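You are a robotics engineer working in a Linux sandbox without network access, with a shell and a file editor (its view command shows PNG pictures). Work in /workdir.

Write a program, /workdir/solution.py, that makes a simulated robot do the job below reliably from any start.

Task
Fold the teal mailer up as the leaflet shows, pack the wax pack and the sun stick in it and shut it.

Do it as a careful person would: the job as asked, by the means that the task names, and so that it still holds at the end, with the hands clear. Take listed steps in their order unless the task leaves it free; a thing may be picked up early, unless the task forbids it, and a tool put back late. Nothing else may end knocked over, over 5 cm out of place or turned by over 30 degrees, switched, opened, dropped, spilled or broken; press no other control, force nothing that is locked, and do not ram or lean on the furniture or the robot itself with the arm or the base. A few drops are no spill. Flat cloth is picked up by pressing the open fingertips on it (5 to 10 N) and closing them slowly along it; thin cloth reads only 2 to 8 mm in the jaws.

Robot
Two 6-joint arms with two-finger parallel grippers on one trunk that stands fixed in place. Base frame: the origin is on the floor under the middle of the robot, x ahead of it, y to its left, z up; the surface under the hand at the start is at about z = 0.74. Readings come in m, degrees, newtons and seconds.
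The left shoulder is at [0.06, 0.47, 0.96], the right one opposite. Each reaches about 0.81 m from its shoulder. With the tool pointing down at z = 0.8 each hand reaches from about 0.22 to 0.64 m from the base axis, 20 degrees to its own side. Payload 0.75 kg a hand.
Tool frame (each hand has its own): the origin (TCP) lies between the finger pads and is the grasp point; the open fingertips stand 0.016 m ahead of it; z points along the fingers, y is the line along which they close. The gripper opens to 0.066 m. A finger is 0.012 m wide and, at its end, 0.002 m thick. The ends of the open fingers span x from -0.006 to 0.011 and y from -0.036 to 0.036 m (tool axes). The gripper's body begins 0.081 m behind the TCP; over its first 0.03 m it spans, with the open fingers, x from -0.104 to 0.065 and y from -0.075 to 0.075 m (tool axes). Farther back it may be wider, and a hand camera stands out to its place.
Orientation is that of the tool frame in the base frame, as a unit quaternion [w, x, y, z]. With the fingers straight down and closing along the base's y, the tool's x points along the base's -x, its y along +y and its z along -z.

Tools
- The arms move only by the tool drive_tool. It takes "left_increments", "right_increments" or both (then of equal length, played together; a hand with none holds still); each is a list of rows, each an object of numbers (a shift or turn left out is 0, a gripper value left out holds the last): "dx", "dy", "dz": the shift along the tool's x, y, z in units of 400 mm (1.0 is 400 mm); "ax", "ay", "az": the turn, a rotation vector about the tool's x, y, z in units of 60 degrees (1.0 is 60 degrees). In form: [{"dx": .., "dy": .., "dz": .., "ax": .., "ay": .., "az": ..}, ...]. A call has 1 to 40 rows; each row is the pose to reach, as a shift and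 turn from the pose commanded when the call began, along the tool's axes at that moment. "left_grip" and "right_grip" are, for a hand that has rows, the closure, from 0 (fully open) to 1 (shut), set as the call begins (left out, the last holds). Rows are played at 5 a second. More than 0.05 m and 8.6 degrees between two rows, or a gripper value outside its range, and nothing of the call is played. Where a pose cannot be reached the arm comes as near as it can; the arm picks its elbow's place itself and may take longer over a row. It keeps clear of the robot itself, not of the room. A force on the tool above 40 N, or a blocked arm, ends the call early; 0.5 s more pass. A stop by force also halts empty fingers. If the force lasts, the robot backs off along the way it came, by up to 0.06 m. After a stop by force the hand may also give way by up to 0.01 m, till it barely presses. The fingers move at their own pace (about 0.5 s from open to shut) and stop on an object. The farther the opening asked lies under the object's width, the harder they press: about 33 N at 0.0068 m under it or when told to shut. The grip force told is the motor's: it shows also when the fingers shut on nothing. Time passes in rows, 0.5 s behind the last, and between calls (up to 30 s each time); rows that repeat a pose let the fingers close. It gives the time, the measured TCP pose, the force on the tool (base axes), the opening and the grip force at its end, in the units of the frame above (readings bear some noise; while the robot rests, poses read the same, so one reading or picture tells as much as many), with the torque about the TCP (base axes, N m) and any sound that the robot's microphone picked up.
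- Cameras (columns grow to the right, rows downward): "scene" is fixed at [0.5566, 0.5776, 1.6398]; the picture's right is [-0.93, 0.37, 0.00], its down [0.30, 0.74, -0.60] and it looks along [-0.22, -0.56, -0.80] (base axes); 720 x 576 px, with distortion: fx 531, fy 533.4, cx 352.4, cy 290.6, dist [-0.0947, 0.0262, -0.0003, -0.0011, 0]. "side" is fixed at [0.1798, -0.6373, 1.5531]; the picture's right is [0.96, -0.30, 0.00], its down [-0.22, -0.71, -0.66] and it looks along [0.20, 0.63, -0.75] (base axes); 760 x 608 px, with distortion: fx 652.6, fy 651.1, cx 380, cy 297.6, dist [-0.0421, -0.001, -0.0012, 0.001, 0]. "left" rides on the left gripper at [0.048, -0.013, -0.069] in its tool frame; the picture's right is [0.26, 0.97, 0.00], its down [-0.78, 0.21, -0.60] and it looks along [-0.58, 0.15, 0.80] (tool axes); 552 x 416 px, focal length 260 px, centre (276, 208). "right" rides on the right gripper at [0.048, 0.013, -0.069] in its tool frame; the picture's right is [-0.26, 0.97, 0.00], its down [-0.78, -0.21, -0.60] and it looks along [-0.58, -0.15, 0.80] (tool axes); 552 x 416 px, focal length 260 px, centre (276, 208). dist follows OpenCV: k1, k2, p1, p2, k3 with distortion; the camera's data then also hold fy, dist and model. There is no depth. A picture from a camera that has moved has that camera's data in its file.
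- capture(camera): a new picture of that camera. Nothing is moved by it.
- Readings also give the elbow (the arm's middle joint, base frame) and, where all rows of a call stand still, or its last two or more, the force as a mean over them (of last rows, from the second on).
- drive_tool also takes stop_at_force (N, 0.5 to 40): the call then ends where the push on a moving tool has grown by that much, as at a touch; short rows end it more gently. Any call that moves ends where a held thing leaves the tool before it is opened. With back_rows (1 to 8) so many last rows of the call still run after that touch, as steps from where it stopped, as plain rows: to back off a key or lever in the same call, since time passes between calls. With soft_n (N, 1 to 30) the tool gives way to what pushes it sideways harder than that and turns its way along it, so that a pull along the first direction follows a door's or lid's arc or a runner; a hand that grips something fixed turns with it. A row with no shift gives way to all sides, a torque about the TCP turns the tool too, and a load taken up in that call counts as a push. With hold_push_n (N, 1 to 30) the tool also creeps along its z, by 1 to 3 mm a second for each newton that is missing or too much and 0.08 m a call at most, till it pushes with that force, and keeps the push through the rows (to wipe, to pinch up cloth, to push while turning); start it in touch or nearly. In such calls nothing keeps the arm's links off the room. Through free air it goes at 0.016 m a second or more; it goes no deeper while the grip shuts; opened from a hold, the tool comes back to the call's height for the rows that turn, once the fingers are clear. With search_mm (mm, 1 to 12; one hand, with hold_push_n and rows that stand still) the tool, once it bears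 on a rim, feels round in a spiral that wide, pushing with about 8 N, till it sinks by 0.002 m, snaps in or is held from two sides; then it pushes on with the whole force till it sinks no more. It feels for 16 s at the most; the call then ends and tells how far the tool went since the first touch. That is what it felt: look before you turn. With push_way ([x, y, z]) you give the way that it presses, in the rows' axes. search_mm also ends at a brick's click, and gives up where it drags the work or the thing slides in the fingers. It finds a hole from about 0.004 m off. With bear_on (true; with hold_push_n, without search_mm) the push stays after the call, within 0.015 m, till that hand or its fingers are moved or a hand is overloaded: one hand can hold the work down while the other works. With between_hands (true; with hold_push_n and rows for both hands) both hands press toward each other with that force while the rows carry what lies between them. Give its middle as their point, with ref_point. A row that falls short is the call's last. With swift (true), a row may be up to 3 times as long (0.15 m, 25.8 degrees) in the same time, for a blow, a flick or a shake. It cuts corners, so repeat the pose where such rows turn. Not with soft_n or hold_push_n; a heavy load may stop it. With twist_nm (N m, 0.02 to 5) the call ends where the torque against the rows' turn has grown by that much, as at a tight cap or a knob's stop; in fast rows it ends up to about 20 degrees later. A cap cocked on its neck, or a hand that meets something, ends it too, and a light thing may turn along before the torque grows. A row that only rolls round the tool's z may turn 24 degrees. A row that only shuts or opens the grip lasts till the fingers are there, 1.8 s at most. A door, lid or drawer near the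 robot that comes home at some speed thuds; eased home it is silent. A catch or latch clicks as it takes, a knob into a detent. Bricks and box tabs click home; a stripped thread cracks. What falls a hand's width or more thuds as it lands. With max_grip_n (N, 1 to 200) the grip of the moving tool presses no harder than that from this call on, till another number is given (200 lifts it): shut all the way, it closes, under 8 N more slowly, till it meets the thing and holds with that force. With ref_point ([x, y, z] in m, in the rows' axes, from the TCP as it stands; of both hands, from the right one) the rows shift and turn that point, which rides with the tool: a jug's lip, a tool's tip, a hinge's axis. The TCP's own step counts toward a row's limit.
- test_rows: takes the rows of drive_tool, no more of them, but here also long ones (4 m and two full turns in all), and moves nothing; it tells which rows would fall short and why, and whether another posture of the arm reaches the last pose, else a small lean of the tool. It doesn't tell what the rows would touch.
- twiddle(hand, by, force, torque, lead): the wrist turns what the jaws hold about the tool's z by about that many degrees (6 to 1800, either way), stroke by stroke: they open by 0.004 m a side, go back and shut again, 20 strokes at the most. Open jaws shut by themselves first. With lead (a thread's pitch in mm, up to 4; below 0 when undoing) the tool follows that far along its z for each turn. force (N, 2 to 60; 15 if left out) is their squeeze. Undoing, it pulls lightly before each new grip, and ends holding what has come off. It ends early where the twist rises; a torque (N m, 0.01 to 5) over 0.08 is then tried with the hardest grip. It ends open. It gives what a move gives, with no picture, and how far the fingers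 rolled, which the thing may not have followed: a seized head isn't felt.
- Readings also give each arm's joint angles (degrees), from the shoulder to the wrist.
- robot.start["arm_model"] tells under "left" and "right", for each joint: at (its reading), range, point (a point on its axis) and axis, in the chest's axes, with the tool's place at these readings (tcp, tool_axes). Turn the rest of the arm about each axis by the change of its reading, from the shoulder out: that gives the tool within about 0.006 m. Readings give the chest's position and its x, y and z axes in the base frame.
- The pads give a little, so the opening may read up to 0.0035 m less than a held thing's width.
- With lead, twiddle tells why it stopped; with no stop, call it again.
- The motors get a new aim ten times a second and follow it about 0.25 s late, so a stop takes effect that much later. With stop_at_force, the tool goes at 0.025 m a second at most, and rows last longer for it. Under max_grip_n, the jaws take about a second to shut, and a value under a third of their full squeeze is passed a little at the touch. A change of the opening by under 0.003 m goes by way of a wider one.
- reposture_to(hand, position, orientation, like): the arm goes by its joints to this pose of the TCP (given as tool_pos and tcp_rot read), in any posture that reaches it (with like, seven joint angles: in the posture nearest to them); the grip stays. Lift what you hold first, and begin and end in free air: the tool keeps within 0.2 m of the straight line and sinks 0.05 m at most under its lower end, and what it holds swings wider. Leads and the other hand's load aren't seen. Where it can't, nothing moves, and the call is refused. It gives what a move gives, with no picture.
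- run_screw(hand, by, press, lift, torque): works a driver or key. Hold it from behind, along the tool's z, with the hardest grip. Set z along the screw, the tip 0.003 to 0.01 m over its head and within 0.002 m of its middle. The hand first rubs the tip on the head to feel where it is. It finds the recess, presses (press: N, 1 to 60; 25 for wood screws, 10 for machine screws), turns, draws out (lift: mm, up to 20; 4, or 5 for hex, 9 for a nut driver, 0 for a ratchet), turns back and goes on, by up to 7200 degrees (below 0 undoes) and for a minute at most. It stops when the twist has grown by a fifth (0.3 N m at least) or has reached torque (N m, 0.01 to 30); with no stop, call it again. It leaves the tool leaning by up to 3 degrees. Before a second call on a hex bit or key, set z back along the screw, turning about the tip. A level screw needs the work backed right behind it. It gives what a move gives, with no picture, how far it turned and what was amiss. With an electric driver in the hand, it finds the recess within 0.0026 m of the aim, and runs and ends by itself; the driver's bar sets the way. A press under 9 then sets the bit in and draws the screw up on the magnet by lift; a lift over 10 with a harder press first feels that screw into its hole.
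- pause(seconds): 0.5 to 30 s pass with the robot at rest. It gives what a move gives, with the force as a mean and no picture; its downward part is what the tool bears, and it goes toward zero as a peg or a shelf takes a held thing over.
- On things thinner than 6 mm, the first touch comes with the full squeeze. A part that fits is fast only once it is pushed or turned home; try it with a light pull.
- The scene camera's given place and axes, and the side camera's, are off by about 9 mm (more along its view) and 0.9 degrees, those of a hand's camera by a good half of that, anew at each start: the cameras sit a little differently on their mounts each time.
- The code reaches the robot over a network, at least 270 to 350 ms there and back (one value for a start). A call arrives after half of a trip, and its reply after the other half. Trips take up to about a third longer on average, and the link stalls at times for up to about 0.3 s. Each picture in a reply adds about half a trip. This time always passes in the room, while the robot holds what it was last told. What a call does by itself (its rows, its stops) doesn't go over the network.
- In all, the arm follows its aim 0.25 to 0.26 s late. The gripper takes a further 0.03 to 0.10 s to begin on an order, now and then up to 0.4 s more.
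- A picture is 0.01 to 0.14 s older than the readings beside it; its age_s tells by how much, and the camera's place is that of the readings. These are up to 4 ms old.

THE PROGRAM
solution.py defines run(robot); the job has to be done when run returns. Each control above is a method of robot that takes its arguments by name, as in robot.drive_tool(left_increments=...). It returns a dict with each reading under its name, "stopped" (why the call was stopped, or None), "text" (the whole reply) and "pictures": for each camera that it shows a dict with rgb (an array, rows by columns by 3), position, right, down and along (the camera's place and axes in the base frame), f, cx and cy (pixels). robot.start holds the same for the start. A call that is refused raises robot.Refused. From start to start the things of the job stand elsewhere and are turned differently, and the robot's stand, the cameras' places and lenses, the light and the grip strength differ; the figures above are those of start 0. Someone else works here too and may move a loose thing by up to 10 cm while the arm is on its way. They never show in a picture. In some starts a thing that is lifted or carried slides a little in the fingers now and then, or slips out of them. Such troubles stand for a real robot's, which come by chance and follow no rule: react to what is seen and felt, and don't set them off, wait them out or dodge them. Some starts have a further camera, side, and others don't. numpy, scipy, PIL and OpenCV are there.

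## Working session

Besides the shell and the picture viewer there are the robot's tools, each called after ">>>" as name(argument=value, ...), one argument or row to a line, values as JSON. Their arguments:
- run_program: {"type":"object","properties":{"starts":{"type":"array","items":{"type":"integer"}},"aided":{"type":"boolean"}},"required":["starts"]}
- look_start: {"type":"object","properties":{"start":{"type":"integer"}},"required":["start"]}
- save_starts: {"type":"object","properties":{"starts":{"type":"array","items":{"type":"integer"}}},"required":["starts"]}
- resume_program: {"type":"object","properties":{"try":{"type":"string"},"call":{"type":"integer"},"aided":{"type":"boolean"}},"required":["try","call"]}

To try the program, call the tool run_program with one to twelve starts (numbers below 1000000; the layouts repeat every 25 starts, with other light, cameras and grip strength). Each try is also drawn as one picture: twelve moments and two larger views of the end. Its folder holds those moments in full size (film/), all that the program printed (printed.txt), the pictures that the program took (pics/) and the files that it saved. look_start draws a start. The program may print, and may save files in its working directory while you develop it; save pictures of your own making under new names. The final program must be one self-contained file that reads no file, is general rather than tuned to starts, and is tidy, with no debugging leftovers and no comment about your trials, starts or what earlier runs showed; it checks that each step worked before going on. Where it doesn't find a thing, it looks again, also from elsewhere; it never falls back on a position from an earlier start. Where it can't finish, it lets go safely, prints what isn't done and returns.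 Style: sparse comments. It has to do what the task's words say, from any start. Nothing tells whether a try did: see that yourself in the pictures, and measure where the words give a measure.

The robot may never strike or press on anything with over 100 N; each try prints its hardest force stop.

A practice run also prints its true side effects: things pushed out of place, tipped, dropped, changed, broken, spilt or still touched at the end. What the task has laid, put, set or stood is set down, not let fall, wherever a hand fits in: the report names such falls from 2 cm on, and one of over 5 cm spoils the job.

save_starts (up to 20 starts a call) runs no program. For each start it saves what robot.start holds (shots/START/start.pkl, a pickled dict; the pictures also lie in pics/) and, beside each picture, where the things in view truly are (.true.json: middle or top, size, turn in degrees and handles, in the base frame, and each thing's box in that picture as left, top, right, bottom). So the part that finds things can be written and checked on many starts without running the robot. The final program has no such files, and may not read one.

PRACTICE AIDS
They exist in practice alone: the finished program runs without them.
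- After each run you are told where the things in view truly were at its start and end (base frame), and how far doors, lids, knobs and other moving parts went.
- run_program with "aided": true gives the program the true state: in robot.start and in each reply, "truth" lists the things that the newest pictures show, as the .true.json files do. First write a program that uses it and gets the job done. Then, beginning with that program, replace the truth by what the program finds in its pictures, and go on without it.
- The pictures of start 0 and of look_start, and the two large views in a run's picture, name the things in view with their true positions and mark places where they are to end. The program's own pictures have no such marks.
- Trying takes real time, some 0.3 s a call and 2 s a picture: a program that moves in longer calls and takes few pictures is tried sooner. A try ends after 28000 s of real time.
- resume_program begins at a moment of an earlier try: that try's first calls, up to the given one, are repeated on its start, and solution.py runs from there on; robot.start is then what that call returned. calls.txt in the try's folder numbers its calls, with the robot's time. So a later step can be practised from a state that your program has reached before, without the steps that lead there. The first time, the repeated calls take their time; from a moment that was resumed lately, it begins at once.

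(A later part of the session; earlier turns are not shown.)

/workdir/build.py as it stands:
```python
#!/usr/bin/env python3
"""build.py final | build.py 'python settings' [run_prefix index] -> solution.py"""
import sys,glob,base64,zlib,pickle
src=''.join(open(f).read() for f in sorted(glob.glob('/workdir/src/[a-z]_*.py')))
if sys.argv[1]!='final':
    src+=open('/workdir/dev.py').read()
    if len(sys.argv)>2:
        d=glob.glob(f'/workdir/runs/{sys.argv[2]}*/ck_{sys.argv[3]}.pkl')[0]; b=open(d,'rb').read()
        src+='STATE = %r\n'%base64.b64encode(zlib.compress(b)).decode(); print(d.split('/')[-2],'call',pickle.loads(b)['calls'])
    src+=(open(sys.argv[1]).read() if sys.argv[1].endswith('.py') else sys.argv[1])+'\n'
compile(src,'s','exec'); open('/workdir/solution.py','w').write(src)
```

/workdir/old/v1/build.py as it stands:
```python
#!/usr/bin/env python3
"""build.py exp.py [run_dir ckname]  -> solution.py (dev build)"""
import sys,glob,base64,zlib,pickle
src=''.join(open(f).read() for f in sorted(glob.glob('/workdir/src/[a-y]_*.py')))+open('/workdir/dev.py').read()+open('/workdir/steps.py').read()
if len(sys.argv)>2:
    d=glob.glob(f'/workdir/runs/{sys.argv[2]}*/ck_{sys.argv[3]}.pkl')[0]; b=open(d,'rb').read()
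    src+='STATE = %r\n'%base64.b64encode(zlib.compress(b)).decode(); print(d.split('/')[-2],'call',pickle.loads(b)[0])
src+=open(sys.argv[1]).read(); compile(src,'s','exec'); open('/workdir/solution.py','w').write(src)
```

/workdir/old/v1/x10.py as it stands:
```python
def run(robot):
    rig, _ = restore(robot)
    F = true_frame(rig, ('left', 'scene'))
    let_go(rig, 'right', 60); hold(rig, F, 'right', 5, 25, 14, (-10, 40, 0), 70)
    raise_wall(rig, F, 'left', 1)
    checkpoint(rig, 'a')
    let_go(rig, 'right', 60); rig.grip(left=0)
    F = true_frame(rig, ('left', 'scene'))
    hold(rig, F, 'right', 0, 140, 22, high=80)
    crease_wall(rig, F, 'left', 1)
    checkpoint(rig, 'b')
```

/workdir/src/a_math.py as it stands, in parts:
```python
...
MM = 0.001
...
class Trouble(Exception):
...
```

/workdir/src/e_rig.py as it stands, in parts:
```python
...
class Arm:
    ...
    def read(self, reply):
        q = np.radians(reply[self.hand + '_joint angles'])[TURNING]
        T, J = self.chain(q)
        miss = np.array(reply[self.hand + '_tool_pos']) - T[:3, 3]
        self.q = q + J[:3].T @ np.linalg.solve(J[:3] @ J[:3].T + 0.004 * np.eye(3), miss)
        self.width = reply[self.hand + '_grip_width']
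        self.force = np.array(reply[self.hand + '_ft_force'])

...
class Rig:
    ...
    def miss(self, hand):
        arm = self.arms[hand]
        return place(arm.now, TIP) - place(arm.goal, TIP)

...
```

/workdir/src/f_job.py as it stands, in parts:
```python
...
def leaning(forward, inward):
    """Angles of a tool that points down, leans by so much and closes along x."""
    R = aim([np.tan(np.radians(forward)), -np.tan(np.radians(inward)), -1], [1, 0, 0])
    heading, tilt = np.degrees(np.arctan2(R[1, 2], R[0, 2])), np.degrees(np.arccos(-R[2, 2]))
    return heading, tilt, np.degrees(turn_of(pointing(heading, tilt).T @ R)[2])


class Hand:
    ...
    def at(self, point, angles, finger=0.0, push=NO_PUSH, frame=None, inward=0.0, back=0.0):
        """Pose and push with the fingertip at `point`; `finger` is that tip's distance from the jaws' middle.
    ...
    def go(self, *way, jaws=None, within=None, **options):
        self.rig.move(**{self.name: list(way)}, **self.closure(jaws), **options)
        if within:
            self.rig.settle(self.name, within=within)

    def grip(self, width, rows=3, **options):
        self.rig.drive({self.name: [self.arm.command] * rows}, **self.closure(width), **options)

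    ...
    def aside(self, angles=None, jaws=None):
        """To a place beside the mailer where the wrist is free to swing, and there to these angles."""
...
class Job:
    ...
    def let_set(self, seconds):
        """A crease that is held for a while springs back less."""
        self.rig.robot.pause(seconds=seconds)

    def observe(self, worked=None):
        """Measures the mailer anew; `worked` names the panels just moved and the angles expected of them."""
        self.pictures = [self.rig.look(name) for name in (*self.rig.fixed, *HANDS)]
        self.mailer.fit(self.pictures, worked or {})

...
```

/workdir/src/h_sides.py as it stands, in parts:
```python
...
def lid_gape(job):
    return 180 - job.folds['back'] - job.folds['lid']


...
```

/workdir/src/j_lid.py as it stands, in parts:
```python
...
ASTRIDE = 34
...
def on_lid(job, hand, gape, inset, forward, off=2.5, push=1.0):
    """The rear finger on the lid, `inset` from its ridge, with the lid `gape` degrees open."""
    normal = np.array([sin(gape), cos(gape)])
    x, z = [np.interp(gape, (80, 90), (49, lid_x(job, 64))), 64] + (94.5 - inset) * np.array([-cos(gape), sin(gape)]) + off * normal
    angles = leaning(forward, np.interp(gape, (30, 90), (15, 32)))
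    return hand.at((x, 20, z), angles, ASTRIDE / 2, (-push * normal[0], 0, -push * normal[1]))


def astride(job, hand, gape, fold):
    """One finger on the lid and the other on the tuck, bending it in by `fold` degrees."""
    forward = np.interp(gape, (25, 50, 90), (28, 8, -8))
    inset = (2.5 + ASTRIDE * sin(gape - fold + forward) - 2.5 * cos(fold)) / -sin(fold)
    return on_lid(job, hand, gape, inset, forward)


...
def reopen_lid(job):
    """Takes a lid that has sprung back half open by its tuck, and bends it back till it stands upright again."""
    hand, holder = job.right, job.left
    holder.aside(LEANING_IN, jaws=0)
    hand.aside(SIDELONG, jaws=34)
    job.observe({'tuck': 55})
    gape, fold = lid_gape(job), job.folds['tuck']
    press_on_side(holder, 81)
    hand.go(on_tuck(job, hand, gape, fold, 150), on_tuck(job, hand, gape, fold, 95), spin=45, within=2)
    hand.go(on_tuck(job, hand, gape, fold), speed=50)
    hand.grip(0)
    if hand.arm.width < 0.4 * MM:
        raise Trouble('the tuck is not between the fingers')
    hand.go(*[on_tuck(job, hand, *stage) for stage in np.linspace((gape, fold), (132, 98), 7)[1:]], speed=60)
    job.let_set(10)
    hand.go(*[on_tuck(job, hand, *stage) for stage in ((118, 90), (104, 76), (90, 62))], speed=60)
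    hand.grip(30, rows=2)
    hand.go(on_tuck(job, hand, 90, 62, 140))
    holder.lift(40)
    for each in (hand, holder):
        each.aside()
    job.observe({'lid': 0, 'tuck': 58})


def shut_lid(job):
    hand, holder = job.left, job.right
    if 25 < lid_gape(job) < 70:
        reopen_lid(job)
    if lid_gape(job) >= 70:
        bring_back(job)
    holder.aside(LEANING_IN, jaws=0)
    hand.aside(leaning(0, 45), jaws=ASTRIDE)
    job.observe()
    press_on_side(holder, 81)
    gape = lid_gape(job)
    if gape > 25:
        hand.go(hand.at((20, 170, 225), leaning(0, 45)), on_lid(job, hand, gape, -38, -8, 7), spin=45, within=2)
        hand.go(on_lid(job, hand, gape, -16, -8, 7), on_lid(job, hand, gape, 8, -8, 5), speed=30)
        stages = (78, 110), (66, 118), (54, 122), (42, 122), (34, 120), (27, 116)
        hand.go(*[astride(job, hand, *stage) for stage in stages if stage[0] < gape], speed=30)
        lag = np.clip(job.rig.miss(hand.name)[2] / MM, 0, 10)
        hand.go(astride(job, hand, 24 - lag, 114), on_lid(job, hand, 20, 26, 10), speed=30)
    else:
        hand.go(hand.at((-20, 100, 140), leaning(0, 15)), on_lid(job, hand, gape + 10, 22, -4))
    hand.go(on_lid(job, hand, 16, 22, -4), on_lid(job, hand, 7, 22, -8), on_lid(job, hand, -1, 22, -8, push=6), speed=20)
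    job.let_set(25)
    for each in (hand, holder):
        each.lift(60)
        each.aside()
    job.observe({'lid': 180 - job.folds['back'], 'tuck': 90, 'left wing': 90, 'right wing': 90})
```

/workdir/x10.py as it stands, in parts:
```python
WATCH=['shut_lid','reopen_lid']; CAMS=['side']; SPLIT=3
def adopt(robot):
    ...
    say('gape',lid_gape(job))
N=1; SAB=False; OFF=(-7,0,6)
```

View /workdir/runs/092_start519/film.png

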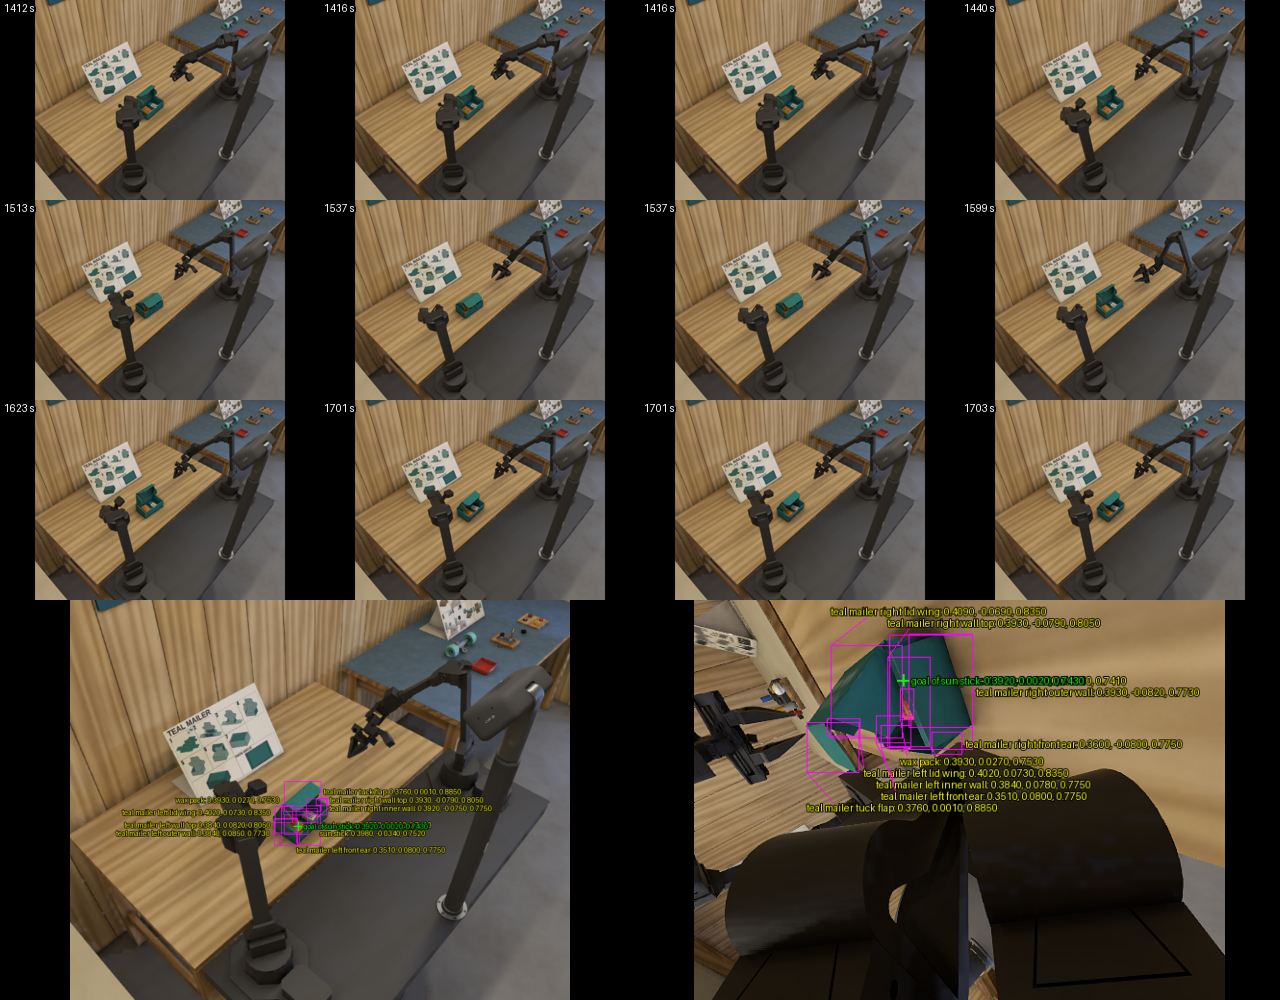

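```bash
cd /workdir && grep -n "def drive" -A48 src/e_rig.py; grep -n "def miss" -A4 src/e_rig.py; python3 - <<'E'
s=open('src/j_lid.py').read()
a=s.index("        stages = (78, 110)"); b=s.index("    job.let_set(25)")
s=s[:a]+"""        hand.go(*[astride(job, hand, *stage) for stage in ((78, 114), (68, 122), (60, 122))], speed=30)
        hand.grip(ASTRIDE - 10, rows=6, max_grip_n=6)
        hand.go(*[astride(job, hand, *stage) for stage in ((50, 122), (42, 122), (34, 120), (27, 116))], speed=30)
        lag = np.clip(job.rig.miss(hand.name)[2] / MM, 0, 10)
        hand.go(astride(job, hand, 24 - lag, 114), speed=30)
        hand.grip(ASTRIDE, rows=2, max_grip_n=200)
        hand.go(on_lid(job, hand, 20, 26, 10), speed=30)
    else:
        hand.go(hand.at((-20, 100, 140), leaning(0, 15)), on_lid(job, hand, gape + 10, 22, -4))
    hand.go(on_lid(job, hand, 16, 22, -4), on_lid(job, hand, 12, 22, -6), speed=20)
    if job.rig.miss(hand.name)[2] > 16 * MM:
        raise Trouble('the tuck has caught on the rim')
    hand.go(on_lid(job, hand, 7, 22, -8), on_lid(job, hand, -1, 22, -8, push=6), speed=20)
"""+s[b:]
open('src/j_lid.py','w').write(s)
E
sed -i 's/SPLIT=3/SPLIT=2/; s/OFF=(-7,0,6)/OFF=(-4,0,4)/' x10.py; grep -n "SPLIT" -B3 -A12 dev.py | head -60; ./build.py x10.py 088_start519 1
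```

```text
128:    def drive(self, paths, **options):
129-        """Plays joint paths; goes on where a pinched flap has only slid out of the fingers."""
130-        paths = self.subdivided(paths)
131-        while length := len(next(iter(paths.values()))):
132-            for hand, path in paths.items():
133-                options[hand + '_increments'] = self.arms[hand].rows(path[:40])
134-            try:
135-                reply = self.robot.drive_tool(**options)
136-            except self.robot.Refused as refusal:
137-                self.halt(paths, None)
138-                raise Trouble(f'a move was refused: {refusal}')
139-            self.clicks += 'click' in str(reply.get('heard'))
140-            for hand, arm in self.arms.items():
141-                arm.read(reply)
142-                if reply['stopped']:
143-                    arm.told = read_pose(reply, hand)
144-                elif hand in paths:
145-                    arm.told = arm.chain(paths[hand][:40][-1])[0]
146-            if reply['stopped'] and ('left the tool' not in reply['stopped'] or self.carrying):
147-                self.halt(HANDS, reply)
148-                raise Trouble(f'a move was stopped: {reply["stopped"]}')
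149-            if short := [hand for hand in paths if f'{hand} hand out of reach' in reply['text']]:
150-                self.halt(short, reply)
151-                raise Trouble(f'the {short[0]} hand fell short')
152-            done = min(length, 40)
153-            if reply['stopped']:
154-                away = sum(np.abs(np.array(path[:40]) - self.arms[hand].q).sum(1) for hand, path in paths.items())
155-                done = min(int(away.argmin()) + 1, length - 1)
156-                paths = {hand: paths.get(hand, [arm.command] * length) for hand, arm in self.arms.items()}
157-            paths = self.subdivided({hand: path[done:] for hand, path in paths.items()})
158-
159-    def subdivided(self, paths):
160-        fine = {hand: [] for hand in paths}
161-        last = {hand: (self.arms[hand].told, self.arms[hand].q) for hand in paths}
162-        for row in zip(*paths.values()):
163-            poses = {hand: (self.arms[hand].chain(q)[0], q) for hand, q in zip(paths, row)}
164-            count = int(max(np.max(np.divide(gap(last[hand][0], poses[hand][0]), (0.042, 7.6))) for hand in paths)) + 1
165-            for hand, q in zip(paths, row):
166-                fine[hand] += list(np.linspace(last[hand][1], q, count + 1)[1:])
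167-            last = poses
168-        return fine
169-
170-    def halt(self, hands, reply):
171-        for hand in hands:
172-            arm = self.arms[hand]
173-            arm.told = read_pose(reply, hand) if reply else arm.told
174-            arm.aimed, arm.lead, arm.push = arm.q.copy(), np.zeros(6), NO_PUSH
175-
176-    def move(self, left=None, right=None, speed=100, spin=30, hold=0, swing=False, **options):
218:    def miss(self, hand):
219-        arm = self.arms[hand]
220-        return place(arm.now, TIP) - place(arm.goal, TIP)
221-
222-    def settle(self, *hands, within=1.2, tries=4):
62-    return ok
63-Item.find = spy_find
64-_go = Hand.go
65:SPLIT = 99; CAMS = None
66-def spy_go(hand, *way, **options):
67-    tag = where()
68-    if tag.split(':')[0] not in WATCH: return _go(hand, *way, **options)
69:    for i in range(0, len(way), SPLIT):
70:        _go(hand, *way[i:i + SPLIT], **(options if i + SPLIT >= len(way) else {k: v for k, v in options.items() if k not in ('hold', 'within')}))
71-        job = hand.job; s = [1, hand.side, 1]; spy = job.rig.robot
72-        line = f'     [{spy.calls}] {tag} {hand.name[0]} tip {hand.tip()}{fingers(hand)} miss {job.rig.miss(hand.name) @ job.frame[:3, :3] * s / MM} f {np.round(hand.arm.force @ job.frame[:3, :3] * s)} w {hand.arm.width / MM:.1f}'
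73-        for c in CAMS if CAMS is not None else (hand.name, 'scene'): job.rig.look(c)
74-        F, K = true_mailer(spy.truth); shown = {k: v for k, v in K.items() if abs(v - LAST.get(k, 0)) > 3}; LAST.update(shown)
75-        note(line, ' '.join(f'{SHORT[k]}={v:.0f}' for k, v in shown.items()), '|', '' if F is None else xyz(F) + '/' + str(spy.truth['teal mailer']['tilt']))
76-Hand.go = spy_go
77-JOB = []; FINGERS = False
78-def fingers(hand):
79-    if not FINGERS: return ''
80-    P = place(inv(hand.job.frame) @ hand.arm.now, TIP + np.outer([1, -1], [0, hand.arm.width / 2, 0])) / MM * [1, hand.side, 1]
81-    return f' low {P[P[:, 2].argmin()]}'
82-def checkpoint(job, index):
088_start519 call 38
```

>>> resume_program(
  try="087_start519",
  call=646,
  aided=true,
)

```text
start 519: the program ran to its end; ended at 1728 s after 152 calls; force stops 0; side effects: none; picture: runs/093_start519/film.png
truly, at the start (base frame, m): teal mailer middle [0.412, -0.06, 0.741], turned 102.0 degrees; wax pack middle [0.317, 0.288, 0.75], turned 150.0 degrees; teal mailer inside top [0.408, -0.061, 0.743], turned 102.0 degrees; sun stick middle [0.355, -0.314, 0.749], turned -104.0 degrees; teal mailer right inner wall middle [0.372, 0.12, 0.741], turned to -0.0 degrees (shut 90.0, open 0.0); teal mailer right wall top middle [0.379, 0.086, 0.741], turned to -0.0 degrees (shut 90.0, open 0.0); teal mailer right outer wall middle [0.387, 0.052, 0.741], turned to -0.0 degrees (shut 90.0, open 0.0); teal mailer right back ear middle [0.313, 0.022, 0.741], turned to 0.0 degrees (shut 90.0, open 0.0); teal mailer right front ear middle [0.467, 0.056, 0.741], turned to -0.0 degrees (shut 90.0, open 0.0); teal mailer right lid wing middle [0.236, -0.001, 0.741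], turned to 0.0 degrees (shut 90.0, open 0.0); teal mailer left inner wall middle [0.451, -0.239, 0.741], turned to -0.0 degrees (shut 90.0, open 0.0); teal mailer left wall top middle [0.444, -0.206, 0.741], turned to -0.0 degrees (shut 90.0, open 0.0); teal mailer left back ear middle [0.356, -0.176, 0.741], turned to 0.0 degrees (shut 90.0, open 0.0); teal mailer left outer wall middle [0.436, -0.172, 0.741], turned to -0.0 degrees (shut 90.0, open 0.0); teal mailer back wall middle [0.333, -0.077, 0.741], turned to -0.0 degrees (shut 90.0, open 0.0); teal mailer left lid wing middle [0.277, -0.187, 0.741], turned to 0.0 degrees (shut 90.0, open 0.0)
truly, at the end (base frame, m): teal mailer middle [0.417, -0.013, 0.741], turned -97.0 degrees; teal mailer left wall top middle [0.426, 0.067, 0.804], turned to 91.2 degrees (shut 90.0, open 0.0); teal mailer right wall top middle [0.407, -0.092, 0.804], turned to 93.2 degrees (shut 90.0, open 0.0); teal mailer left outer wall middle [0.427, 0.07, 0.773], turned to 89.6 degrees (shut 90.0, open 0.0); teal mailer left inner wall middle [0.426, 0.063, 0.774], turned to 88.1 degrees (shut 90.0, open 0.0); teal mailer right outer wall middle [0.406, -0.096, 0.773], turned to 89.6 degrees (shut 90.0, open 0.0); teal mailer left lid wing middle [0.428, 0.057, 0.779], turned to 93.4 degrees (shut 90.0, open 0.0); teal mailer right inner wall middle [0.407, -0.089, 0.773], turned to 86.2 degrees (shut 90.0, open 0.0); teal mailer right lid wing middle [0.41, -0.084, 0.779], turned to 92.7 degrees (shut 90.0, open 0.0); teal mailer lid middle [0.418, -0.013, 0.802], turned to 92.2 degrees (shut 90.0, open 0.0); teal mailer front wall middle [0.368, -0.007, 0.773], turned to 89.8 degrees (shut 90.0, open 0.0); teal mailer tuck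 flap middle [0.371, -0.007, 0.772], turned to 87.4 degrees (shut 90.0, open 0.0); teal mailer back wall middle [0.465, -0.019, 0.773], turned to 90.6 degrees (shut 90.0, open 0.0)
truly, parts that move: teal mailer right inner wall turns from 90 (shut) to 0 (open) degrees: -0 at the start, -0 to 86.2 on the way, 86.2 at the end; teal mailer right wall top turns from 90 (shut) to 0 (open) degrees: -0 at the start, -0 to 93.7 on the way, 93.2 at the end; teal mailer right outer wall turns from 90 (shut) to 0 (open) degrees: -0 at the start, -0 to 90.4 on the way, 89.6 at the end; teal mailer right back ear turns from 90 (shut) to 0 (open) degrees: 0 at the start, 0 to 90.8 on the way, 89.9 at the end; teal mailer right front ear turns from 90 (shut) to 0 (open) degrees: -0 at the start, -0 to 90 on the way, 90 at the end; teal mailer right lid wing turns from 90 (shut) to 0 (open) degrees: 0 at the start, 0 to 92.7 on the way, 92.7 at the end; teal mailer left inner wall turns from 90 (shut) to 0 (open) degrees: -0 at the start, -0 to 88.1 on the way, 88.1 at the end; teal mailer left wall top turns from 90 (shut) to 0 (open) degrees: -0 at the start, -0 to 91.8 on the way, 91.2 at the end
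gape 35.653692789479095
gape -1.0311702258172488
```

```bash
cd /workdir && cat runs/093*/full.txt | cut -c1-230
```

```text
{'left wing': 93.4, 'right wing': 92.7, 'left top': 91.8, 'right top': 93.7, 'right outer': 89.6, 'left outer': 89.5, 'right inner': 85.7, 'left inner': 87.6, 'tuck': 67.3, 'lid': 1.6, 'front': 89.3, 'back': 87.0}
[51] shut_lid:1824 F=89 B=87 Tk=67 lo=90 lt=92 li=88 lfe=89 lbe=90 lw=93 ro=90 rt=94 ri=86 rfe=89 rbe=89 rw=93 | 403 -10 2  || err 0.1 -0.4 -0.4 rt-6 ri+6
     [59] shut_lid:1828 l tip [ 41.5  19.8 201.4] miss [ 0.8 -1.2 -0.6] f [ 0. -1. -0.] w 33.9  | 403 -10 2/0
     [61] shut_lid:1829 l tip [ 36.9  16.8 163.9] miss [-0.9 -4.3  7.9] f [ 2. -1.  6.] w 34.0 Tk=87 | 403 -10 2/0
     [63] shut_lid:1830 l tip [ 11.1  14.2 157. ] miss [ 5.9 -5.7 26.2] f [ 6. -3. 11.] w 33.9 Tk=82 Lid=15 | 403 -10 2/0
     [65] shut_lid:1830 l tip [  4.8  13.4 154. ] miss [ 7.1 -6.1 29.4] f [ 4. -2. 12.] w 33.9 Lid=20 | 403 -10 2/0
     [68] shut_lid:1832 l tip [-19.2  11.2 129.5] miss [-2.9 -7.5 21.7] f [-1.  1.  9.] w 24.4 Tk=67 Lid=50 | 406 -11 0/0
     [70] shut_lid:1832 l tip [-30.5  12.2  99.4] miss [-3.5 -5.9  6.8] f [-1. -1.  6.] w 24.5 Lid=71 | 412 -12 -4/0
     [72] shut_lid:1834 l tip [-33.   12.5  87.3] miss [-2.9 -5.5  5.6] f [-2. -1.  5.] w 24.5 Lid=79 | 414 -12 -5/0
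     [75] shut_lid:1836 l tip [-35.   15.7  96.4] miss [ 0.2 -3.6  5.4] f [-6.  9.  2.] w 33.7 Lid=74 | 417 -12 -6/0
     [77] shut_lid:1839 l tip [-41.3  17.9  91.6] miss [ 1.  -2.5  4.5] f [-9. 10.  2.] w 33.6 Lid=77 | 417 -12 -6/0
     [79] shut_lid:1842 l tip [-45.7  18.6  73.4] miss [-1.3 -2.   1.9] f [-5.  4.  5.] w 33.2 Tk=41 Lid=86 | 417 -12 -6/0
     [82] shut_lid:1845 l tip [-42.1  19.6 132.8] miss [ 2.3 -1.   1.4] f [-0.  0. -5.] w 33.7 Tk=54 Lid=53 B=91 | 417 -12 -6/0
     [85] shut_lid:1845 r tip [-13.5  78.2 133.9] miss [ 1.5 -2.8  6.9] f [ 0.  1. -4.] w 0.0  | 417 -12 -6/0
[91] shut_lid:1847  | 417 -12 -6  || err 0.9 0.4 -0.2 rt-6 ri+6
gape 35.653692789479095
[99] reopen_lid:1797 li=92 | 417 -12 -6  || err 0.4 0.6 -0.3 rt-6 ri+6
     [108] reopen_lid:1800 r tip [-58.7  93.2 108.7] miss [-0.4 -1.8  0. ] f [ 1. -3.  1.] w 34.0  | 417 -12 -6/0
     [110] reopen_lid:1801 r tip [-56.1  45.5 115.5] miss [ 2.2 -3.5  6.9] f [-3.  5.  5.] w 34.0  | 417 -12 -6/0
     [113] reopen_lid:1805 r tip [-19.9  45.4 151.5] miss [-0.9 -3.6  0.6] f [ -2.  -0. -10.] w 2.0 Tk=66 Lid=23 | 416 -13 -7/1
     [115] reopen_lid:1805 r tip [ 32.2  44.  168.8] miss [-2.2 -5.   2.6] f [-7.  4.  3.] w 2.0 Tk=75 Lid=4 B=84 | 417 -13 -6/1
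     [117] reopen_lid:1805 r tip [ 83.5  44.3 161.5] miss [-2.2 -4.7  9.4] f [-8.  6.  4.] w 2.1 Tk=88 Lid=-26 | 417 -13 -6/1
     [120] reopen_lid:1807 r tip [ 41.1  45.2 172.2] miss [-2.5 -3.8  1.5] f [ 7. -7. -8.] w 2.0 Tk=66 Lid=1 | 418 -13 -6/0
     [122] reopen_lid:1807 r tip [ 20.7  47.  171.8] miss [ 0.  -2.  -1.7] f [  8.  -7. -10.] w 2.0 Tk=55 Lid=12 | 416 -14 -7/0
     [125] reopen_lid:1809 r tip [ 22.8 136.7 180.8] miss [ 2.1 -3.3  7.3] f [ 5. -4. -6.] w 29.7 Lid=6 | 416 -14 -7/0
     [127] reopen_lid:1810 l tip [-13.3  76.9 110.9] miss [ 1.7 -4.1  3.9] f [-2.  1. -6.] w 0.3  | 416 -14 -7/0
[134] reopen_lid:1813 li=88 | 416 -14 -7  || err 0.3 0.6 0.3 rt-6 ri+6
[143] shut_lid:1824 F=93 | 416 -14 -7  || err 0.6 0.3 0.6 rt-6 ri+6
     [154] shut_lid:1828 l tip [ 48.6  19.8 197.6] miss [ 3.2 -1.3 -0.6] f [ 17. -12.   1.] w 34.1  | 416 -14 -7/0
     [156] shut_lid:1829 l tip [ 45.8  18.2 158.1] miss [ 2.3 -2.8  5.9] f [17. -9.  3.] w 34.2 Tk=95 | 416 -14 -7/0
     [158] shut_lid:1830 l tip [  9.7  14.8 133.1] miss [ 0.4 -5.1  6.4] f [11. -7.  2.] w 34.3 Tk=107 Lid=30 | 416 -14 -7/0
     [160] shut_lid:1830 l tip [  0.9  14.3 126.7] miss [-0.7 -5.3  6.2] f [11. -8.  2.] w 34.0 Lid=38 | 416 -14 -7/0
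   [162] STOP shut_lid:1831 stopped in row 4 (left hand): the held thing left the tool; the commanded pose is now the measured one
   [163] STOP shut_lid:1831 stopped in row 2 (left hand): the held thing left the tool; the commanded pose is now the measured one
     [165] shut_lid:1832 l tip [-17.2  13.  104.9] miss [-4.9 -5.7  1. ] f [ 5. -7.  3.] w 24.8 Lid=61 | 417 -14 -7/0
     [167] shut_lid:1832 l tip [-27.2  13.3  88.1] miss [-4.2 -4.8 -0.5] f [  6. -10.  -1.] w 24.9 Tk=101 Lid=72 | 417 -14 -7/0
     [169] shut_lid:1834 l tip [-27.8  13.2  86.2] miss [-2.9 -4.8  0.8] f [ 5. -8.  1.] w 24.8  | 417 -14 -7/0
     [172] shut_lid:1836 l tip [-29.2  18.4  86.1] miss [ 2.1 -0.8 -1. ] f [-7.  6.  2.] w 34.0  | 417 -13 -7/0
     [174] shut_lid:1839 l tip [-36.3  20.1  82.6] miss [ 2.  -0.3 -0.6] f [-8.  8.  2.] w 34.0 Lid=78 | 417 -13 -7/0
     [176] shut_lid:1842 l tip [-38.6  21.6  64.9] miss [ 1.8  1.  -2.6] f [-1. -1. 10.] w 33.5 Lid=92 F=90 Tk=87 | 417 -13 -7/0
     [179] shut_lid:1845 l tip [-38.3  22.8 121.2] miss [ 2.1  2.2 -6.3] f [-0.  0. -4.] w 34.1 B=91 | 417 -13 -7/0
     [182] shut_lid:1845 r tip [-16.1  81.7 124.7] miss [-1.1  0.7 -2.3] f [-1.  1. -6.] w 0.0  | 417 -13 -7/0
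[188] shut_lid:1847  | 417 -13 -7  || err 0.0 -0.4 -0.0 rt-5 ri+6
gape -1.0311702258172488
```

```bash
cd /workdir && sed -n 176,240p src/e_rig.py; python3 - <<'E'
s=open('src/j_lid.py').read()
a=s.index("        hand.go(on_lid(job, hand, gape, -16, -8, 7)"); b=s.index("    else:\n        hand.go(hand.at((-20, 100, 140)")
s=s[:a]+"""        hand.go(on_lid(job, hand, gape, -16, -8, 6), on_lid(job, hand, gape, 16, -8, 5), speed=30, within=4)
        hand.grip(ASTRIDE, rows=2)
        hand.go(*[astride(job, hand, *stage) for stage in ((78, 116), (66, 120))], speed=30)
        check_descent(job, hand, 'the fingers are not astride the lid')
        hand.go(*[astride(job, hand, *stage) for stage in ((54, 122), (42, 122), (34, 120), (27, 116))], speed=30)
        lag = np.clip(job.rig.miss(hand.name)[2] / MM, 0, 10)
        hand.go(astride(job, hand, 24 - lag, 114), on_lid(job, hand, 20, 26, 10), speed=30)
"""+s[b:]
s=s.replace("""    if job.rig.miss(hand.name)[2] > 16 * MM:
        raise Trouble('the tuck has caught on the rim')
""","""    check_descent(job, hand, 'the tuck has caught on the rim')
""").replace("hand.aside(leaning(0, 45), jaws=ASTRIDE)","hand.aside(leaning(0, 45), jaws=ASTRIDE + 12)")
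s=s.replace("on_lid(job, hand, gape + 10, 22, -4))","on_lid(job, hand, gape + 10, 22, -4), jaws=ASTRIDE)")
s=s.replace("def shut_lid(job):","""def check_descent(job, hand, complaint):
    if job.rig.miss(hand.name)[2] > 18 * MM:
        raise Trouble(complaint)


def shut_lid(job):""")
open('src/j_lid.py','w').write(s)
E
./build.py x10.py 088_start519 1
```

```text
    def move(self, left=None, right=None, speed=100, spin=30, hold=0, swing=False, **options):
        """Takes the tools through lists of true poses, in step, at `speed` mm/s and `spin` degrees/s.

        Each pose comes paired with the force that the fingertip is to exert there.
        Only with `swing` may a wrist go the long way round.
        """
        ways = {}
        for (hand, arm), way in zip(self.arms.items(), (left, right)):
            if way is not None:
                ways[hand] = [(arm.goal, arm.push, arm.aimed)]
                for T, push in way if isinstance(way, list) else [way]:
                    last, _, before = ways[hand][-1]
                    q = arm.solve(T, before)
                    if not swing and np.degrees(np.abs(q - before)[3:].max()) > 1.5 * gap(last, T)[1] + 60:
                        raise Trouble(f'the {hand} wrist is at its limit')
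                    ways[hand].append((T, push, q))
        legs = max(map(len, ways.values())) - 1
        ways = {hand: way + way[-1:] * (legs + 1 - len(way)) for hand, way in ways.items()}

        def rows(a, b):
            shift, angle = gap(a[0], b[0])
            joint = np.degrees(np.abs(b[2] - a[2]).max())
            times = shift / MM / speed, angle / spin, joint / spin / 1.2, np.linalg.norm(a[1] - b[1]) / 25, 0.1
            return int(np.ceil(5 * max(times) - 0.01))
        counts = [max(rows(*way[i:i + 2]) for way in ways.values()) for i in range(legs)]
        plans = {}
        for hand, way in ways.items():
            arm = self.arms[hand]
            q, lead, path = arm.aimed, arm.lead, []
            strained = q + arm.strain(q, arm.push)
            for (A, first, a), (B, second, b), count in zip(way, way[1:], counts):
                for t in np.arange(1, count + 1) / count:
                    push = first + t * (second - first)
                    q = arm.solve(between(A, B, t), a + t * (b - a), wrist=False)
                    step = q + arm.strain(q, push) - strained
                    strained, lead = strained + step, np.clip(lead + 6 * step, -PLAY, PLAY)
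                    path.append(strained + lead)
            plans[hand] = q, lead, push, path + path[-1:] * hold
        for hand, plan in plans.items():
            self.arms[hand].aimed, self.arms[hand].lead, self.arms[hand].push = plan[:3]
        self.drive({hand: plan[3] for hand, plan in plans.items()}, **options)

    def miss(self, hand):
        arm = self.arms[hand]
        return place(arm.now, TIP) - place(arm.goal, TIP)

    def settle(self, *hands, within=1.2, tries=4):
        """In free air, corrects what friction has left of the last move."""
        for _ in range(tries):
            paths = {}
            for hand in hands:
                arm = self.arms[hand]
                if np.linalg.norm(self.miss(hand)) > within * MM:
                    J = arm.chain(arm.q)[1][:3, :3]
                    short = np.r_[np.linalg.solve(J.T @ J + 0.002 * np.eye(3), J.T @ -self.miss(hand)), 0, 0, 0]
                    lag = arm.aimed + arm.lead - arm.q
                    slack = np.where(np.abs(short) > 0.0012, np.maximum(0.85 * PLAY - lag * np.sign(short), 0), 0)
                    arm.lead = np.clip(arm.lead + 0.8 * short + slack * np.sign(short), -2.5 * PLAY, 2.5 * PLAY)
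                    paths[hand] = [arm.aimed + arm.lead]
            if not paths:
                return
            self.drive(paths)

    def look(self, camera):
        picture = Picture(camera, self.robot.capture(camera=camera)['pictures'][camera])
088_start519 call 38
```

>>> resume_program(
  try="087_start519",
  call=646,
  aided=true,
)

```text
start 519: the program ran to its end; ended at 1666 s after 123 calls; force stops 0; side effects: none; picture: runs/094_start519/film.png
truly, at the start (base frame, m): teal mailer middle [0.412, -0.06, 0.741], turned 102.0 degrees; wax pack middle [0.317, 0.288, 0.75], turned 150.0 degrees; teal mailer inside top [0.408, -0.061, 0.743], turned 102.0 degrees; sun stick middle [0.355, -0.314, 0.749], turned -104.0 degrees; teal mailer right inner wall middle [0.372, 0.12, 0.741], turned to -0.0 degrees (shut 90.0, open 0.0); teal mailer right wall top middle [0.379, 0.086, 0.741], turned to -0.0 degrees (shut 90.0, open 0.0); teal mailer right outer wall middle [0.387, 0.052, 0.741], turned to -0.0 degrees (shut 90.0, open 0.0); teal mailer right back ear middle [0.313, 0.022, 0.741], turned to 0.0 degrees (shut 90.0, open 0.0); teal mailer right front ear middle [0.467, 0.056, 0.741], turned to -0.0 degrees (shut 90.0, open 0.0); teal mailer right lid wing middle [0.236, -0.001, 0.741], turned to 0.0 degrees (shut 90.0, open 0.0); teal mailer left inner wall middle [0.451, -0.239, 0.741], turned to -0.0 degrees (shut 90.0, open 0.0); teal mailer left wall top middle [0.444, -0.206, 0.741], turned to -0.0 degrees (shut 90.0, open 0.0); teal mailer left back ear middle [0.356, -0.176, 0.741], turned to 0.0 degrees (shut 90.0, open 0.0); teal mailer left outer wall middle [0.436, -0.172, 0.741], turned to -0.0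 degrees (shut 90.0, open 0.0); teal mailer back wall middle [0.333, -0.077, 0.741], turned to -0.0 degrees (shut 90.0, open 0.0); teal mailer left lid wing middle [0.277, -0.187, 0.741], turned to 0.0 degrees (shut 90.0, open 0.0)
truly, at the end (base frame, m): teal mailer middle [0.412, -0.139, 0.741], turned -70.0 degrees; wax pack middle [0.415, -0.112, 0.753], turned 20.0 degrees; sun stick middle [0.431, -0.169, 0.752], turned 27.0 degrees; teal mailer left lid wing middle [0.388, -0.073, 0.825], turned to 93.4 degrees (shut 90.0, open 0.0); teal mailer left wall top middle [0.385, -0.064, 0.804], turned to 91.4 degrees (shut 90.0, open 0.0); teal mailer right lid wing middle [0.435, -0.205, 0.825], turned to 94.5 degrees (shut 90.0, open 0.0); teal mailer right wall top middle [0.439, -0.215, 0.804], turned to 93.5 degrees (shut 90.0, open 0.0); teal mailer left outer wall middle [0.384, -0.06, 0.773], turned to 89.6 degrees (shut 90.0, open 0.0); teal mailer left inner wall middle [0.386, -0.067, 0.774], turned to 88.0 degrees (shut 90.0, open 0.0); teal mailer right outer wall middle [0.44, -0.218, 0.773], turned to 89.6 degrees (shut 90.0, open 0.0); teal mailer left front ear middle [0.359, -0.073, 0.771], turned to 89.4 degrees (shut 90.0, open 0.0); teal mailer tuck flap middle [0.372, -0.153, 0.873], turned to 53.8 degrees (shut 90.0, open 0.0); teal mailer lid middle [0.427, -0.134, 0.84], turned to 40.2 degrees (shut 90.0, open 0.0); teal mailer front wall middle [0.366, -0.155, 0.773], turned to 90.2 degrees (shut 90.0, open 0.0); teal mailer back wall middle [0.457, -0.123, 0.773], turned to 91.0 degrees (shut 90.0, open 0.0); leaflet middle [0.805, -0.02, 0.873], turned -91.0 degrees
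truly, parts that move: teal mailer right inner wall turns from 90 (shut) to 0 (open) degrees: -0 at the start, -0 to 85.7 on the way, 85.6 at the end; teal mailer right wall top turns from 90 (shut) to 0 (open) degrees: -0 at the start, -0 to 93.7 on the way, 93.5 at the end; teal mailer right outer wall turns from 90 (shut) to 0 (open) degrees: -0 at the start, -0 to 89.9 on the way, 89.6 at the end; teal mailer right back ear turns from 90 (shut) to 0 (open) degrees: 0 at the start, 0 to 89.4 on the way, 89.4 at the end; teal mailer right front ear turns from 90 (shut) to 0 (open) degrees: -0 at the start, -0 to 89.4 on the way, 89.4 at the end; teal mailer right lid wing turns from 90 (shut) to 0 (open) degrees: 0 at the start, 0 to 94.5 on the way, 94.5 at the end; teal mailer left inner wall turns from 90 (shut) to 0 (open) degrees: -0 at the start, -0 to 88 on the way, 88 at the end; teal mailer left wall top turns from 90 (shut) to 0 (open) degrees: -0 at the start, -0 to 91.8 on the way, 91.4 at the end
gape 36.37354513815399
[150] lid: the left hand cannot reach [ 0.4 -0.1  0.9]
gape 49.13952282529207
```

```bash
cd /workdir && cat runs/094*/full.txt | cut -c1-230
```

```text
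{'left wing': 93.4, 'right wing': 92.7, 'left top': 91.8, 'right top': 93.7, 'right outer': 89.6, 'left outer': 89.5, 'right inner': 85.7, 'left inner': 87.6, 'tuck': 67.3, 'lid': 1.6, 'front': 89.3, 'back': 87.0}
[51] shut_lid:1829 F=89 B=87 Tk=67 lo=90 lt=92 li=88 lfe=89 lbe=90 lw=93 ro=90 rt=94 ri=86 rfe=89 rbe=90 rw=93 | 403 -10 2  || err 0.1 -0.2 -0.4 rt-6 ri+6
     [60] shut_lid:1833 l tip [ 42.4  20.5 202.4] miss [ 1.6 -0.5  0.4] f [ 4. -4.  0.] w 45.6  | 403 -10 2/0
     [66] shut_lid:1834 l tip [ 46.6  19.1 156.9] miss [ 9.  -1.9  8.8] f [-6.  3. -3.] w 45.7 Tk=99 | 403 -10 2/0
     [69] shut_lid:1836 l tip [  6.4  16.9 141.5] miss [ 3.6 -3.  11. ] f [ 9. -7.  3.] w 34.1 Lid=18 B=91 | 403 -10 2/0
     [71] shut_lid:1838 l tip [-15.2  14.8 118.5] miss [ 1.1 -3.9 10.6] f [ 5. -5.  3.] w 34.1 Tk=103 Lid=39 | 403 -10 2/0
     [73] shut_lid:1838 l tip [-27.4  13.6  99.3] miss [-0.3 -4.5  6.7] f [ 1. -1.  6.] w 34.6 Lid=55 | 403 -10 2/0
     [75] shut_lid:1840 l tip [-33.7  16.   97. ] miss [ 1.6 -3.3  6. ] f [-6.  7.  2.] w 34.2 Tk=75 Lid=62 | 403 -10 2/0
     [77] shut_lid:1843 l tip [-38.2  18.8  94.2] miss [ 4.1 -1.7  7.1] f [-8.  9.  2.] w 33.8 Tk=67 Lid=68 | 403 -10 2/0
     [79] shut_lid:1845 l tip [-41.5  19.1  74.5] miss [ 2.9 -1.5  3. ] f [ 0. -3.  7.] w 33.3 Lid=84 Tk=56 | 403 -10 2/0
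     [82] shut_lid:1848 l tip [-40.9  20.4 132.8] miss [ 3.4 -0.2  1.3] f [-0.  1. -5.] w 33.6 Lid=52 | 403 -10 2/0
     [85] shut_lid:1848 r tip [-14.9  76.7 133.5] miss [ 0.1 -4.3  6.5] f [-0.  1. -5.] w 0.0  | 403 -10 2/0
[91] shut_lid:1850  | 403 -10 2  || err 0.9 -0.5 -0.3 rt-6 ri+6
gape 36.37354513815399
[99] reopen_lid:1797  | 403 -10 2  || err 0.7 -0.2 -0.4 rt-6 ri+6
     [109] reopen_lid:1800 r tip [-55.9  94.2 109.7] miss [ 1.6 -0.8 -0.4] f [ 2. -1.  1.] w 33.8  | 403 -10 2/0
     [111] reopen_lid:1801 r tip [-54.4  44.6 116.6] miss [ 3.1 -4.4  6.6] f [-3.  5.  6.] w 33.8  | 403 -10 2/0
     [114] reopen_lid:1805 r tip [-16.3  46.8 155.5] miss [ 1.7 -2.2  4.2] f [-3.  0. -7.] w 1.8 Tk=64 Lid=27 | 406 -13 1/2
     [116] reopen_lid:1805 r tip [ 35.6  46.7 168.6] miss [ 0.7 -2.3  2.4] f [-7.  3.  2.] w 1.8 Tk=53 | 442 -13 1/6
     [118] reopen_lid:1805 r tip [ 89.3  45.9 162.2] miss [ 3.6 -3.1 10.1] f [-8.  3.  4.] w 1.8 Tk=43 Lid=44 | 464 -9 1/31
     [121] reopen_lid:1807 r tip [ 45.3  46.7 173.1] miss [ 1.7 -2.3  2.4] f [ 8. -4. -8.] w 1.8 Lid=24 | 442 -12 1/8
     [123] reopen_lid:1807 r tip [ 22.4  45.9 175.5] miss [ 1.6 -3.1  2. ] f [ 8. -4. -7.] w 1.8  | 419 -13 1/9
     [126] reopen_lid:1809 r tip [ 22.4 137.1 180.2] miss [ 1.6 -2.9  6.6] f [ 6. -3. -6.] w 30.2  | 416 -111 15/6
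     [128] reopen_lid:1810 l tip [-11.7  79.6 113. ] miss [ 3.3 -1.4  6. ] f [ 1.  1. -5.] w 0.0  | 415 -112 15/6
[135] reopen_lid:1813 Lid=40 Tk=54 | 412 -140 20  || err 1.2 -0.0 -0.6 rt-6 ri+6
[144] shut_lid:1829 ri=92 | 412 -140 20  || err 0.7 0.2 -0.7 rt-6
[150] lid: the left hand cannot reach [ 0.4 -0.1  0.9]
[159] attempt:1028  | 412 -139 20  || err 0.3 -0.1 -0.8 rt-6
   [159] sun stick  NOT FOUND 
   [159] wax pack  NOT FOUND 
gape 49.13952282529207
```

```bash
cd /workdir && python3 - <<'E'
s=open('src/j_lid.py').read()
s=s.replace("on_lid(job, hand, gape, 16, -8, 5), speed=30, within=4)","on_lid(job, hand, gape, 20, -8, 5), speed=30)")
s=s.replace("((78, 116), (66, 120))","((78, 126), (66, 129))").replace("((54, 122), (42, 122), (34, 120), (27, 116))","((54, 129), (42, 128), (34, 125), (27, 120))").replace("24 - lag, 114)","24 - lag, 116)")
s=s.replace("def check_descent(job, hand, complaint):\n    if job.rig.miss(hand.name)[2] > 18 * MM:","def check_descent(job, hand, limit, complaint):\n    if job.rig.miss(hand.name)[2] > limit * MM:")
s=s.replace("check_descent(job, hand, 'the fingers","check_descent(job, hand, 28, 'the fingers").replace("check_descent(job, hand, 'the tuck","check_descent(job, hand, 18, 'the tuck")
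s=s.replace("""    job.observe({'lid': 0, 'tuck': 58})
""","""    job.observe({'lid': 0, 'tuck': 58})
    if lid_gape(job) < 70:
        raise Trouble('the lid has not stayed open')
""")
open('src/j_lid.py','w').write(s)
E
sed -i "s/WATCH=\['shut_lid','reopen_lid'\]/WATCH=['shut_lid','reopen_lid','press_on_side']/; s/^N=1; SAB/N=0; SAB/" x10.py; ./build.py x10.py 088_start519 1; grep -n "press_on_side" src/*.py
```

```text
088_start519 call 38
src/h_sides.py:153:def press_on_side(hand, y):
src/h_sides.py:183:        press_on_side(hand, 73)
src/j_lid.py:123:    press_on_side(holder, 81)
src/j_lid.py:156:    press_on_side(holder, 81)
```

>>> resume_program(
  try="087_start519",
  call=646,
  aided=true,
)

```text
start 519: the program ran to its end; ended at 1524 s after 55 calls; force stops 0; side effects: none; picture: runs/095_start519/film.png
truly, at the start (base frame, m): teal mailer middle [0.412, -0.06, 0.741], turned 102.0 degrees; wax pack middle [0.317, 0.288, 0.75], turned 150.0 degrees; teal mailer inside top [0.408, -0.061, 0.743], turned 102.0 degrees; sun stick middle [0.355, -0.314, 0.749], turned -104.0 degrees; teal mailer right inner wall middle [0.372, 0.12, 0.741], turned to -0.0 degrees (shut 90.0, open 0.0); teal mailer right wall top middle [0.379, 0.086, 0.741], turned to -0.0 degrees (shut 90.0, open 0.0); teal mailer right outer wall middle [0.387, 0.052, 0.741], turned to -0.0 degrees (shut 90.0, open 0.0); teal mailer right back ear middle [0.313, 0.022, 0.741], turned to 0.0 degrees (shut 90.0, open 0.0); teal mailer right front ear middle [0.467, 0.056, 0.741], turned to -0.0 degrees (shut 90.0, open 0.0); teal mailer right lid wing middle [0.236, -0.001, 0.741], turned to 0.0 degrees (shut 90.0, open 0.0); teal mailer left inner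 wall middle [0.451, -0.239, 0.741], turned to -0.0 degrees (shut 90.0, open 0.0); teal mailer left wall top middle [0.444, -0.206, 0.741], turned to -0.0 degrees (shut 90.0, open 0.0); teal mailer left back ear middle [0.356, -0.176, 0.741], turned to 0.0 degrees (shut 90.0, open 0.0); teal mailer left outer wall middle [0.436, -0.172, 0.741], turned to -0.0 degrees (shut 90.0, open 0.0); teal mailer back wall middle [0.333, -0.077, 0.741], turned to -0.0 degrees (shut 90.0, open 0.0); teal mailer left lid wing middle [0.277, -0.187, 0.741], turned to 0.0 degrees (shut 90.0, open 0.0)
truly, at the end (base frame, m): teal mailer middle [0.403, -0.011, 0.741], turned -88.0 degrees; wax pack middle [0.408, 0.015, 0.753], turned -1.0 degrees; teal mailer inside top [0.407, -0.011, 0.743], turned -88.0 degrees; teal mailer left wall top middle [0.4, 0.069, 0.804], turned to 91.7 degrees (shut 90.0, open 0.0); teal mailer right wall top middle [0.405, -0.091, 0.804], turned to 93.6 degrees (shut 90.0, open 0.0); teal mailer left lid wing middle [0.397, 0.06, 0.813], turned to 93.4 degrees (shut 90.0, open 0.0); teal mailer right lid wing middle [0.401, -0.082, 0.813], turned to 92.7 degrees (shut 90.0, open 0.0); teal mailer left outer wall middle [0.4, 0.073, 0.773], turned to 89.6 degrees (shut 90.0, open 0.0); teal mailer right outer wall middle [0.405, -0.094, 0.773], turned to 89.6 degrees (shut 90.0, open 0.0); teal mailer left front ear middle [0.37, 0.068, 0.773], turned to 89.4 degrees (shut 90.0, open 0.0); teal mailer right front ear middle [0.375, -0.092, 0.773], turned to 89.4 degrees (shut 90.0, open 0.0); teal mailer right inner wall middle [0.405, -0.087, 0.773], turned to 85.7 degrees (shut 90.0, open 0.0); teal mailer tuck flap middle [0.345, -0.013, 0.86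], turned to 34.7 degrees (shut 90.0, open 0.0); teal mailer lid middle [0.412, -0.011, 0.832], turned to 53.5 degrees (shut 90.0, open 0.0); teal mailer front wall middle [0.351, -0.012, 0.773], turned to 84.6 degrees (shut 90.0, open 0.0); teal mailer back wall middle [0.451, -0.009, 0.773], turned to 91.2 degrees (shut 90.0, open 0.0)
truly, parts that move: teal mailer right inner wall turns from 90 (shut) to 0 (open) degrees: -0 at the start, -0 to 85.7 on the way, 85.7 at the end; teal mailer right wall top turns from 90 (shut) to 0 (open) degrees: -0 at the start, -0 to 93.7 on the way, 93.6 at the end; teal mailer right outer wall turns from 90 (shut) to 0 (open) degrees: -0 at the start, -0 to 89.6 on the way, 89.6 at the end; teal mailer right back ear turns from 90 (shut) to 0 (open) degrees: 0 at the start, 0 to 89.4 on the way, 89.4 at the end; teal mailer right front ear turns from 90 (shut) to 0 (open) degrees: -0 at the start, -0 to 89.6 on the way, 89.4 at the end; teal mailer right lid wing turns from 90 (shut) to 0 (open) degrees: 0 at the start, 0 to 92.7 on the way, 92.7 at the end; teal mailer left inner wall turns from 90 (shut) to 0 (open) degrees: -0 at the start, -0 to 87.6 on the way, 87.6 at the end; teal mailer left wall top turns from 90 (shut) to 0 (open) degrees: -0 at the start, -0 to 91.8 on the way, 91.7 at the end
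gape 35.42954135204793
gape 35.42954135204793
```

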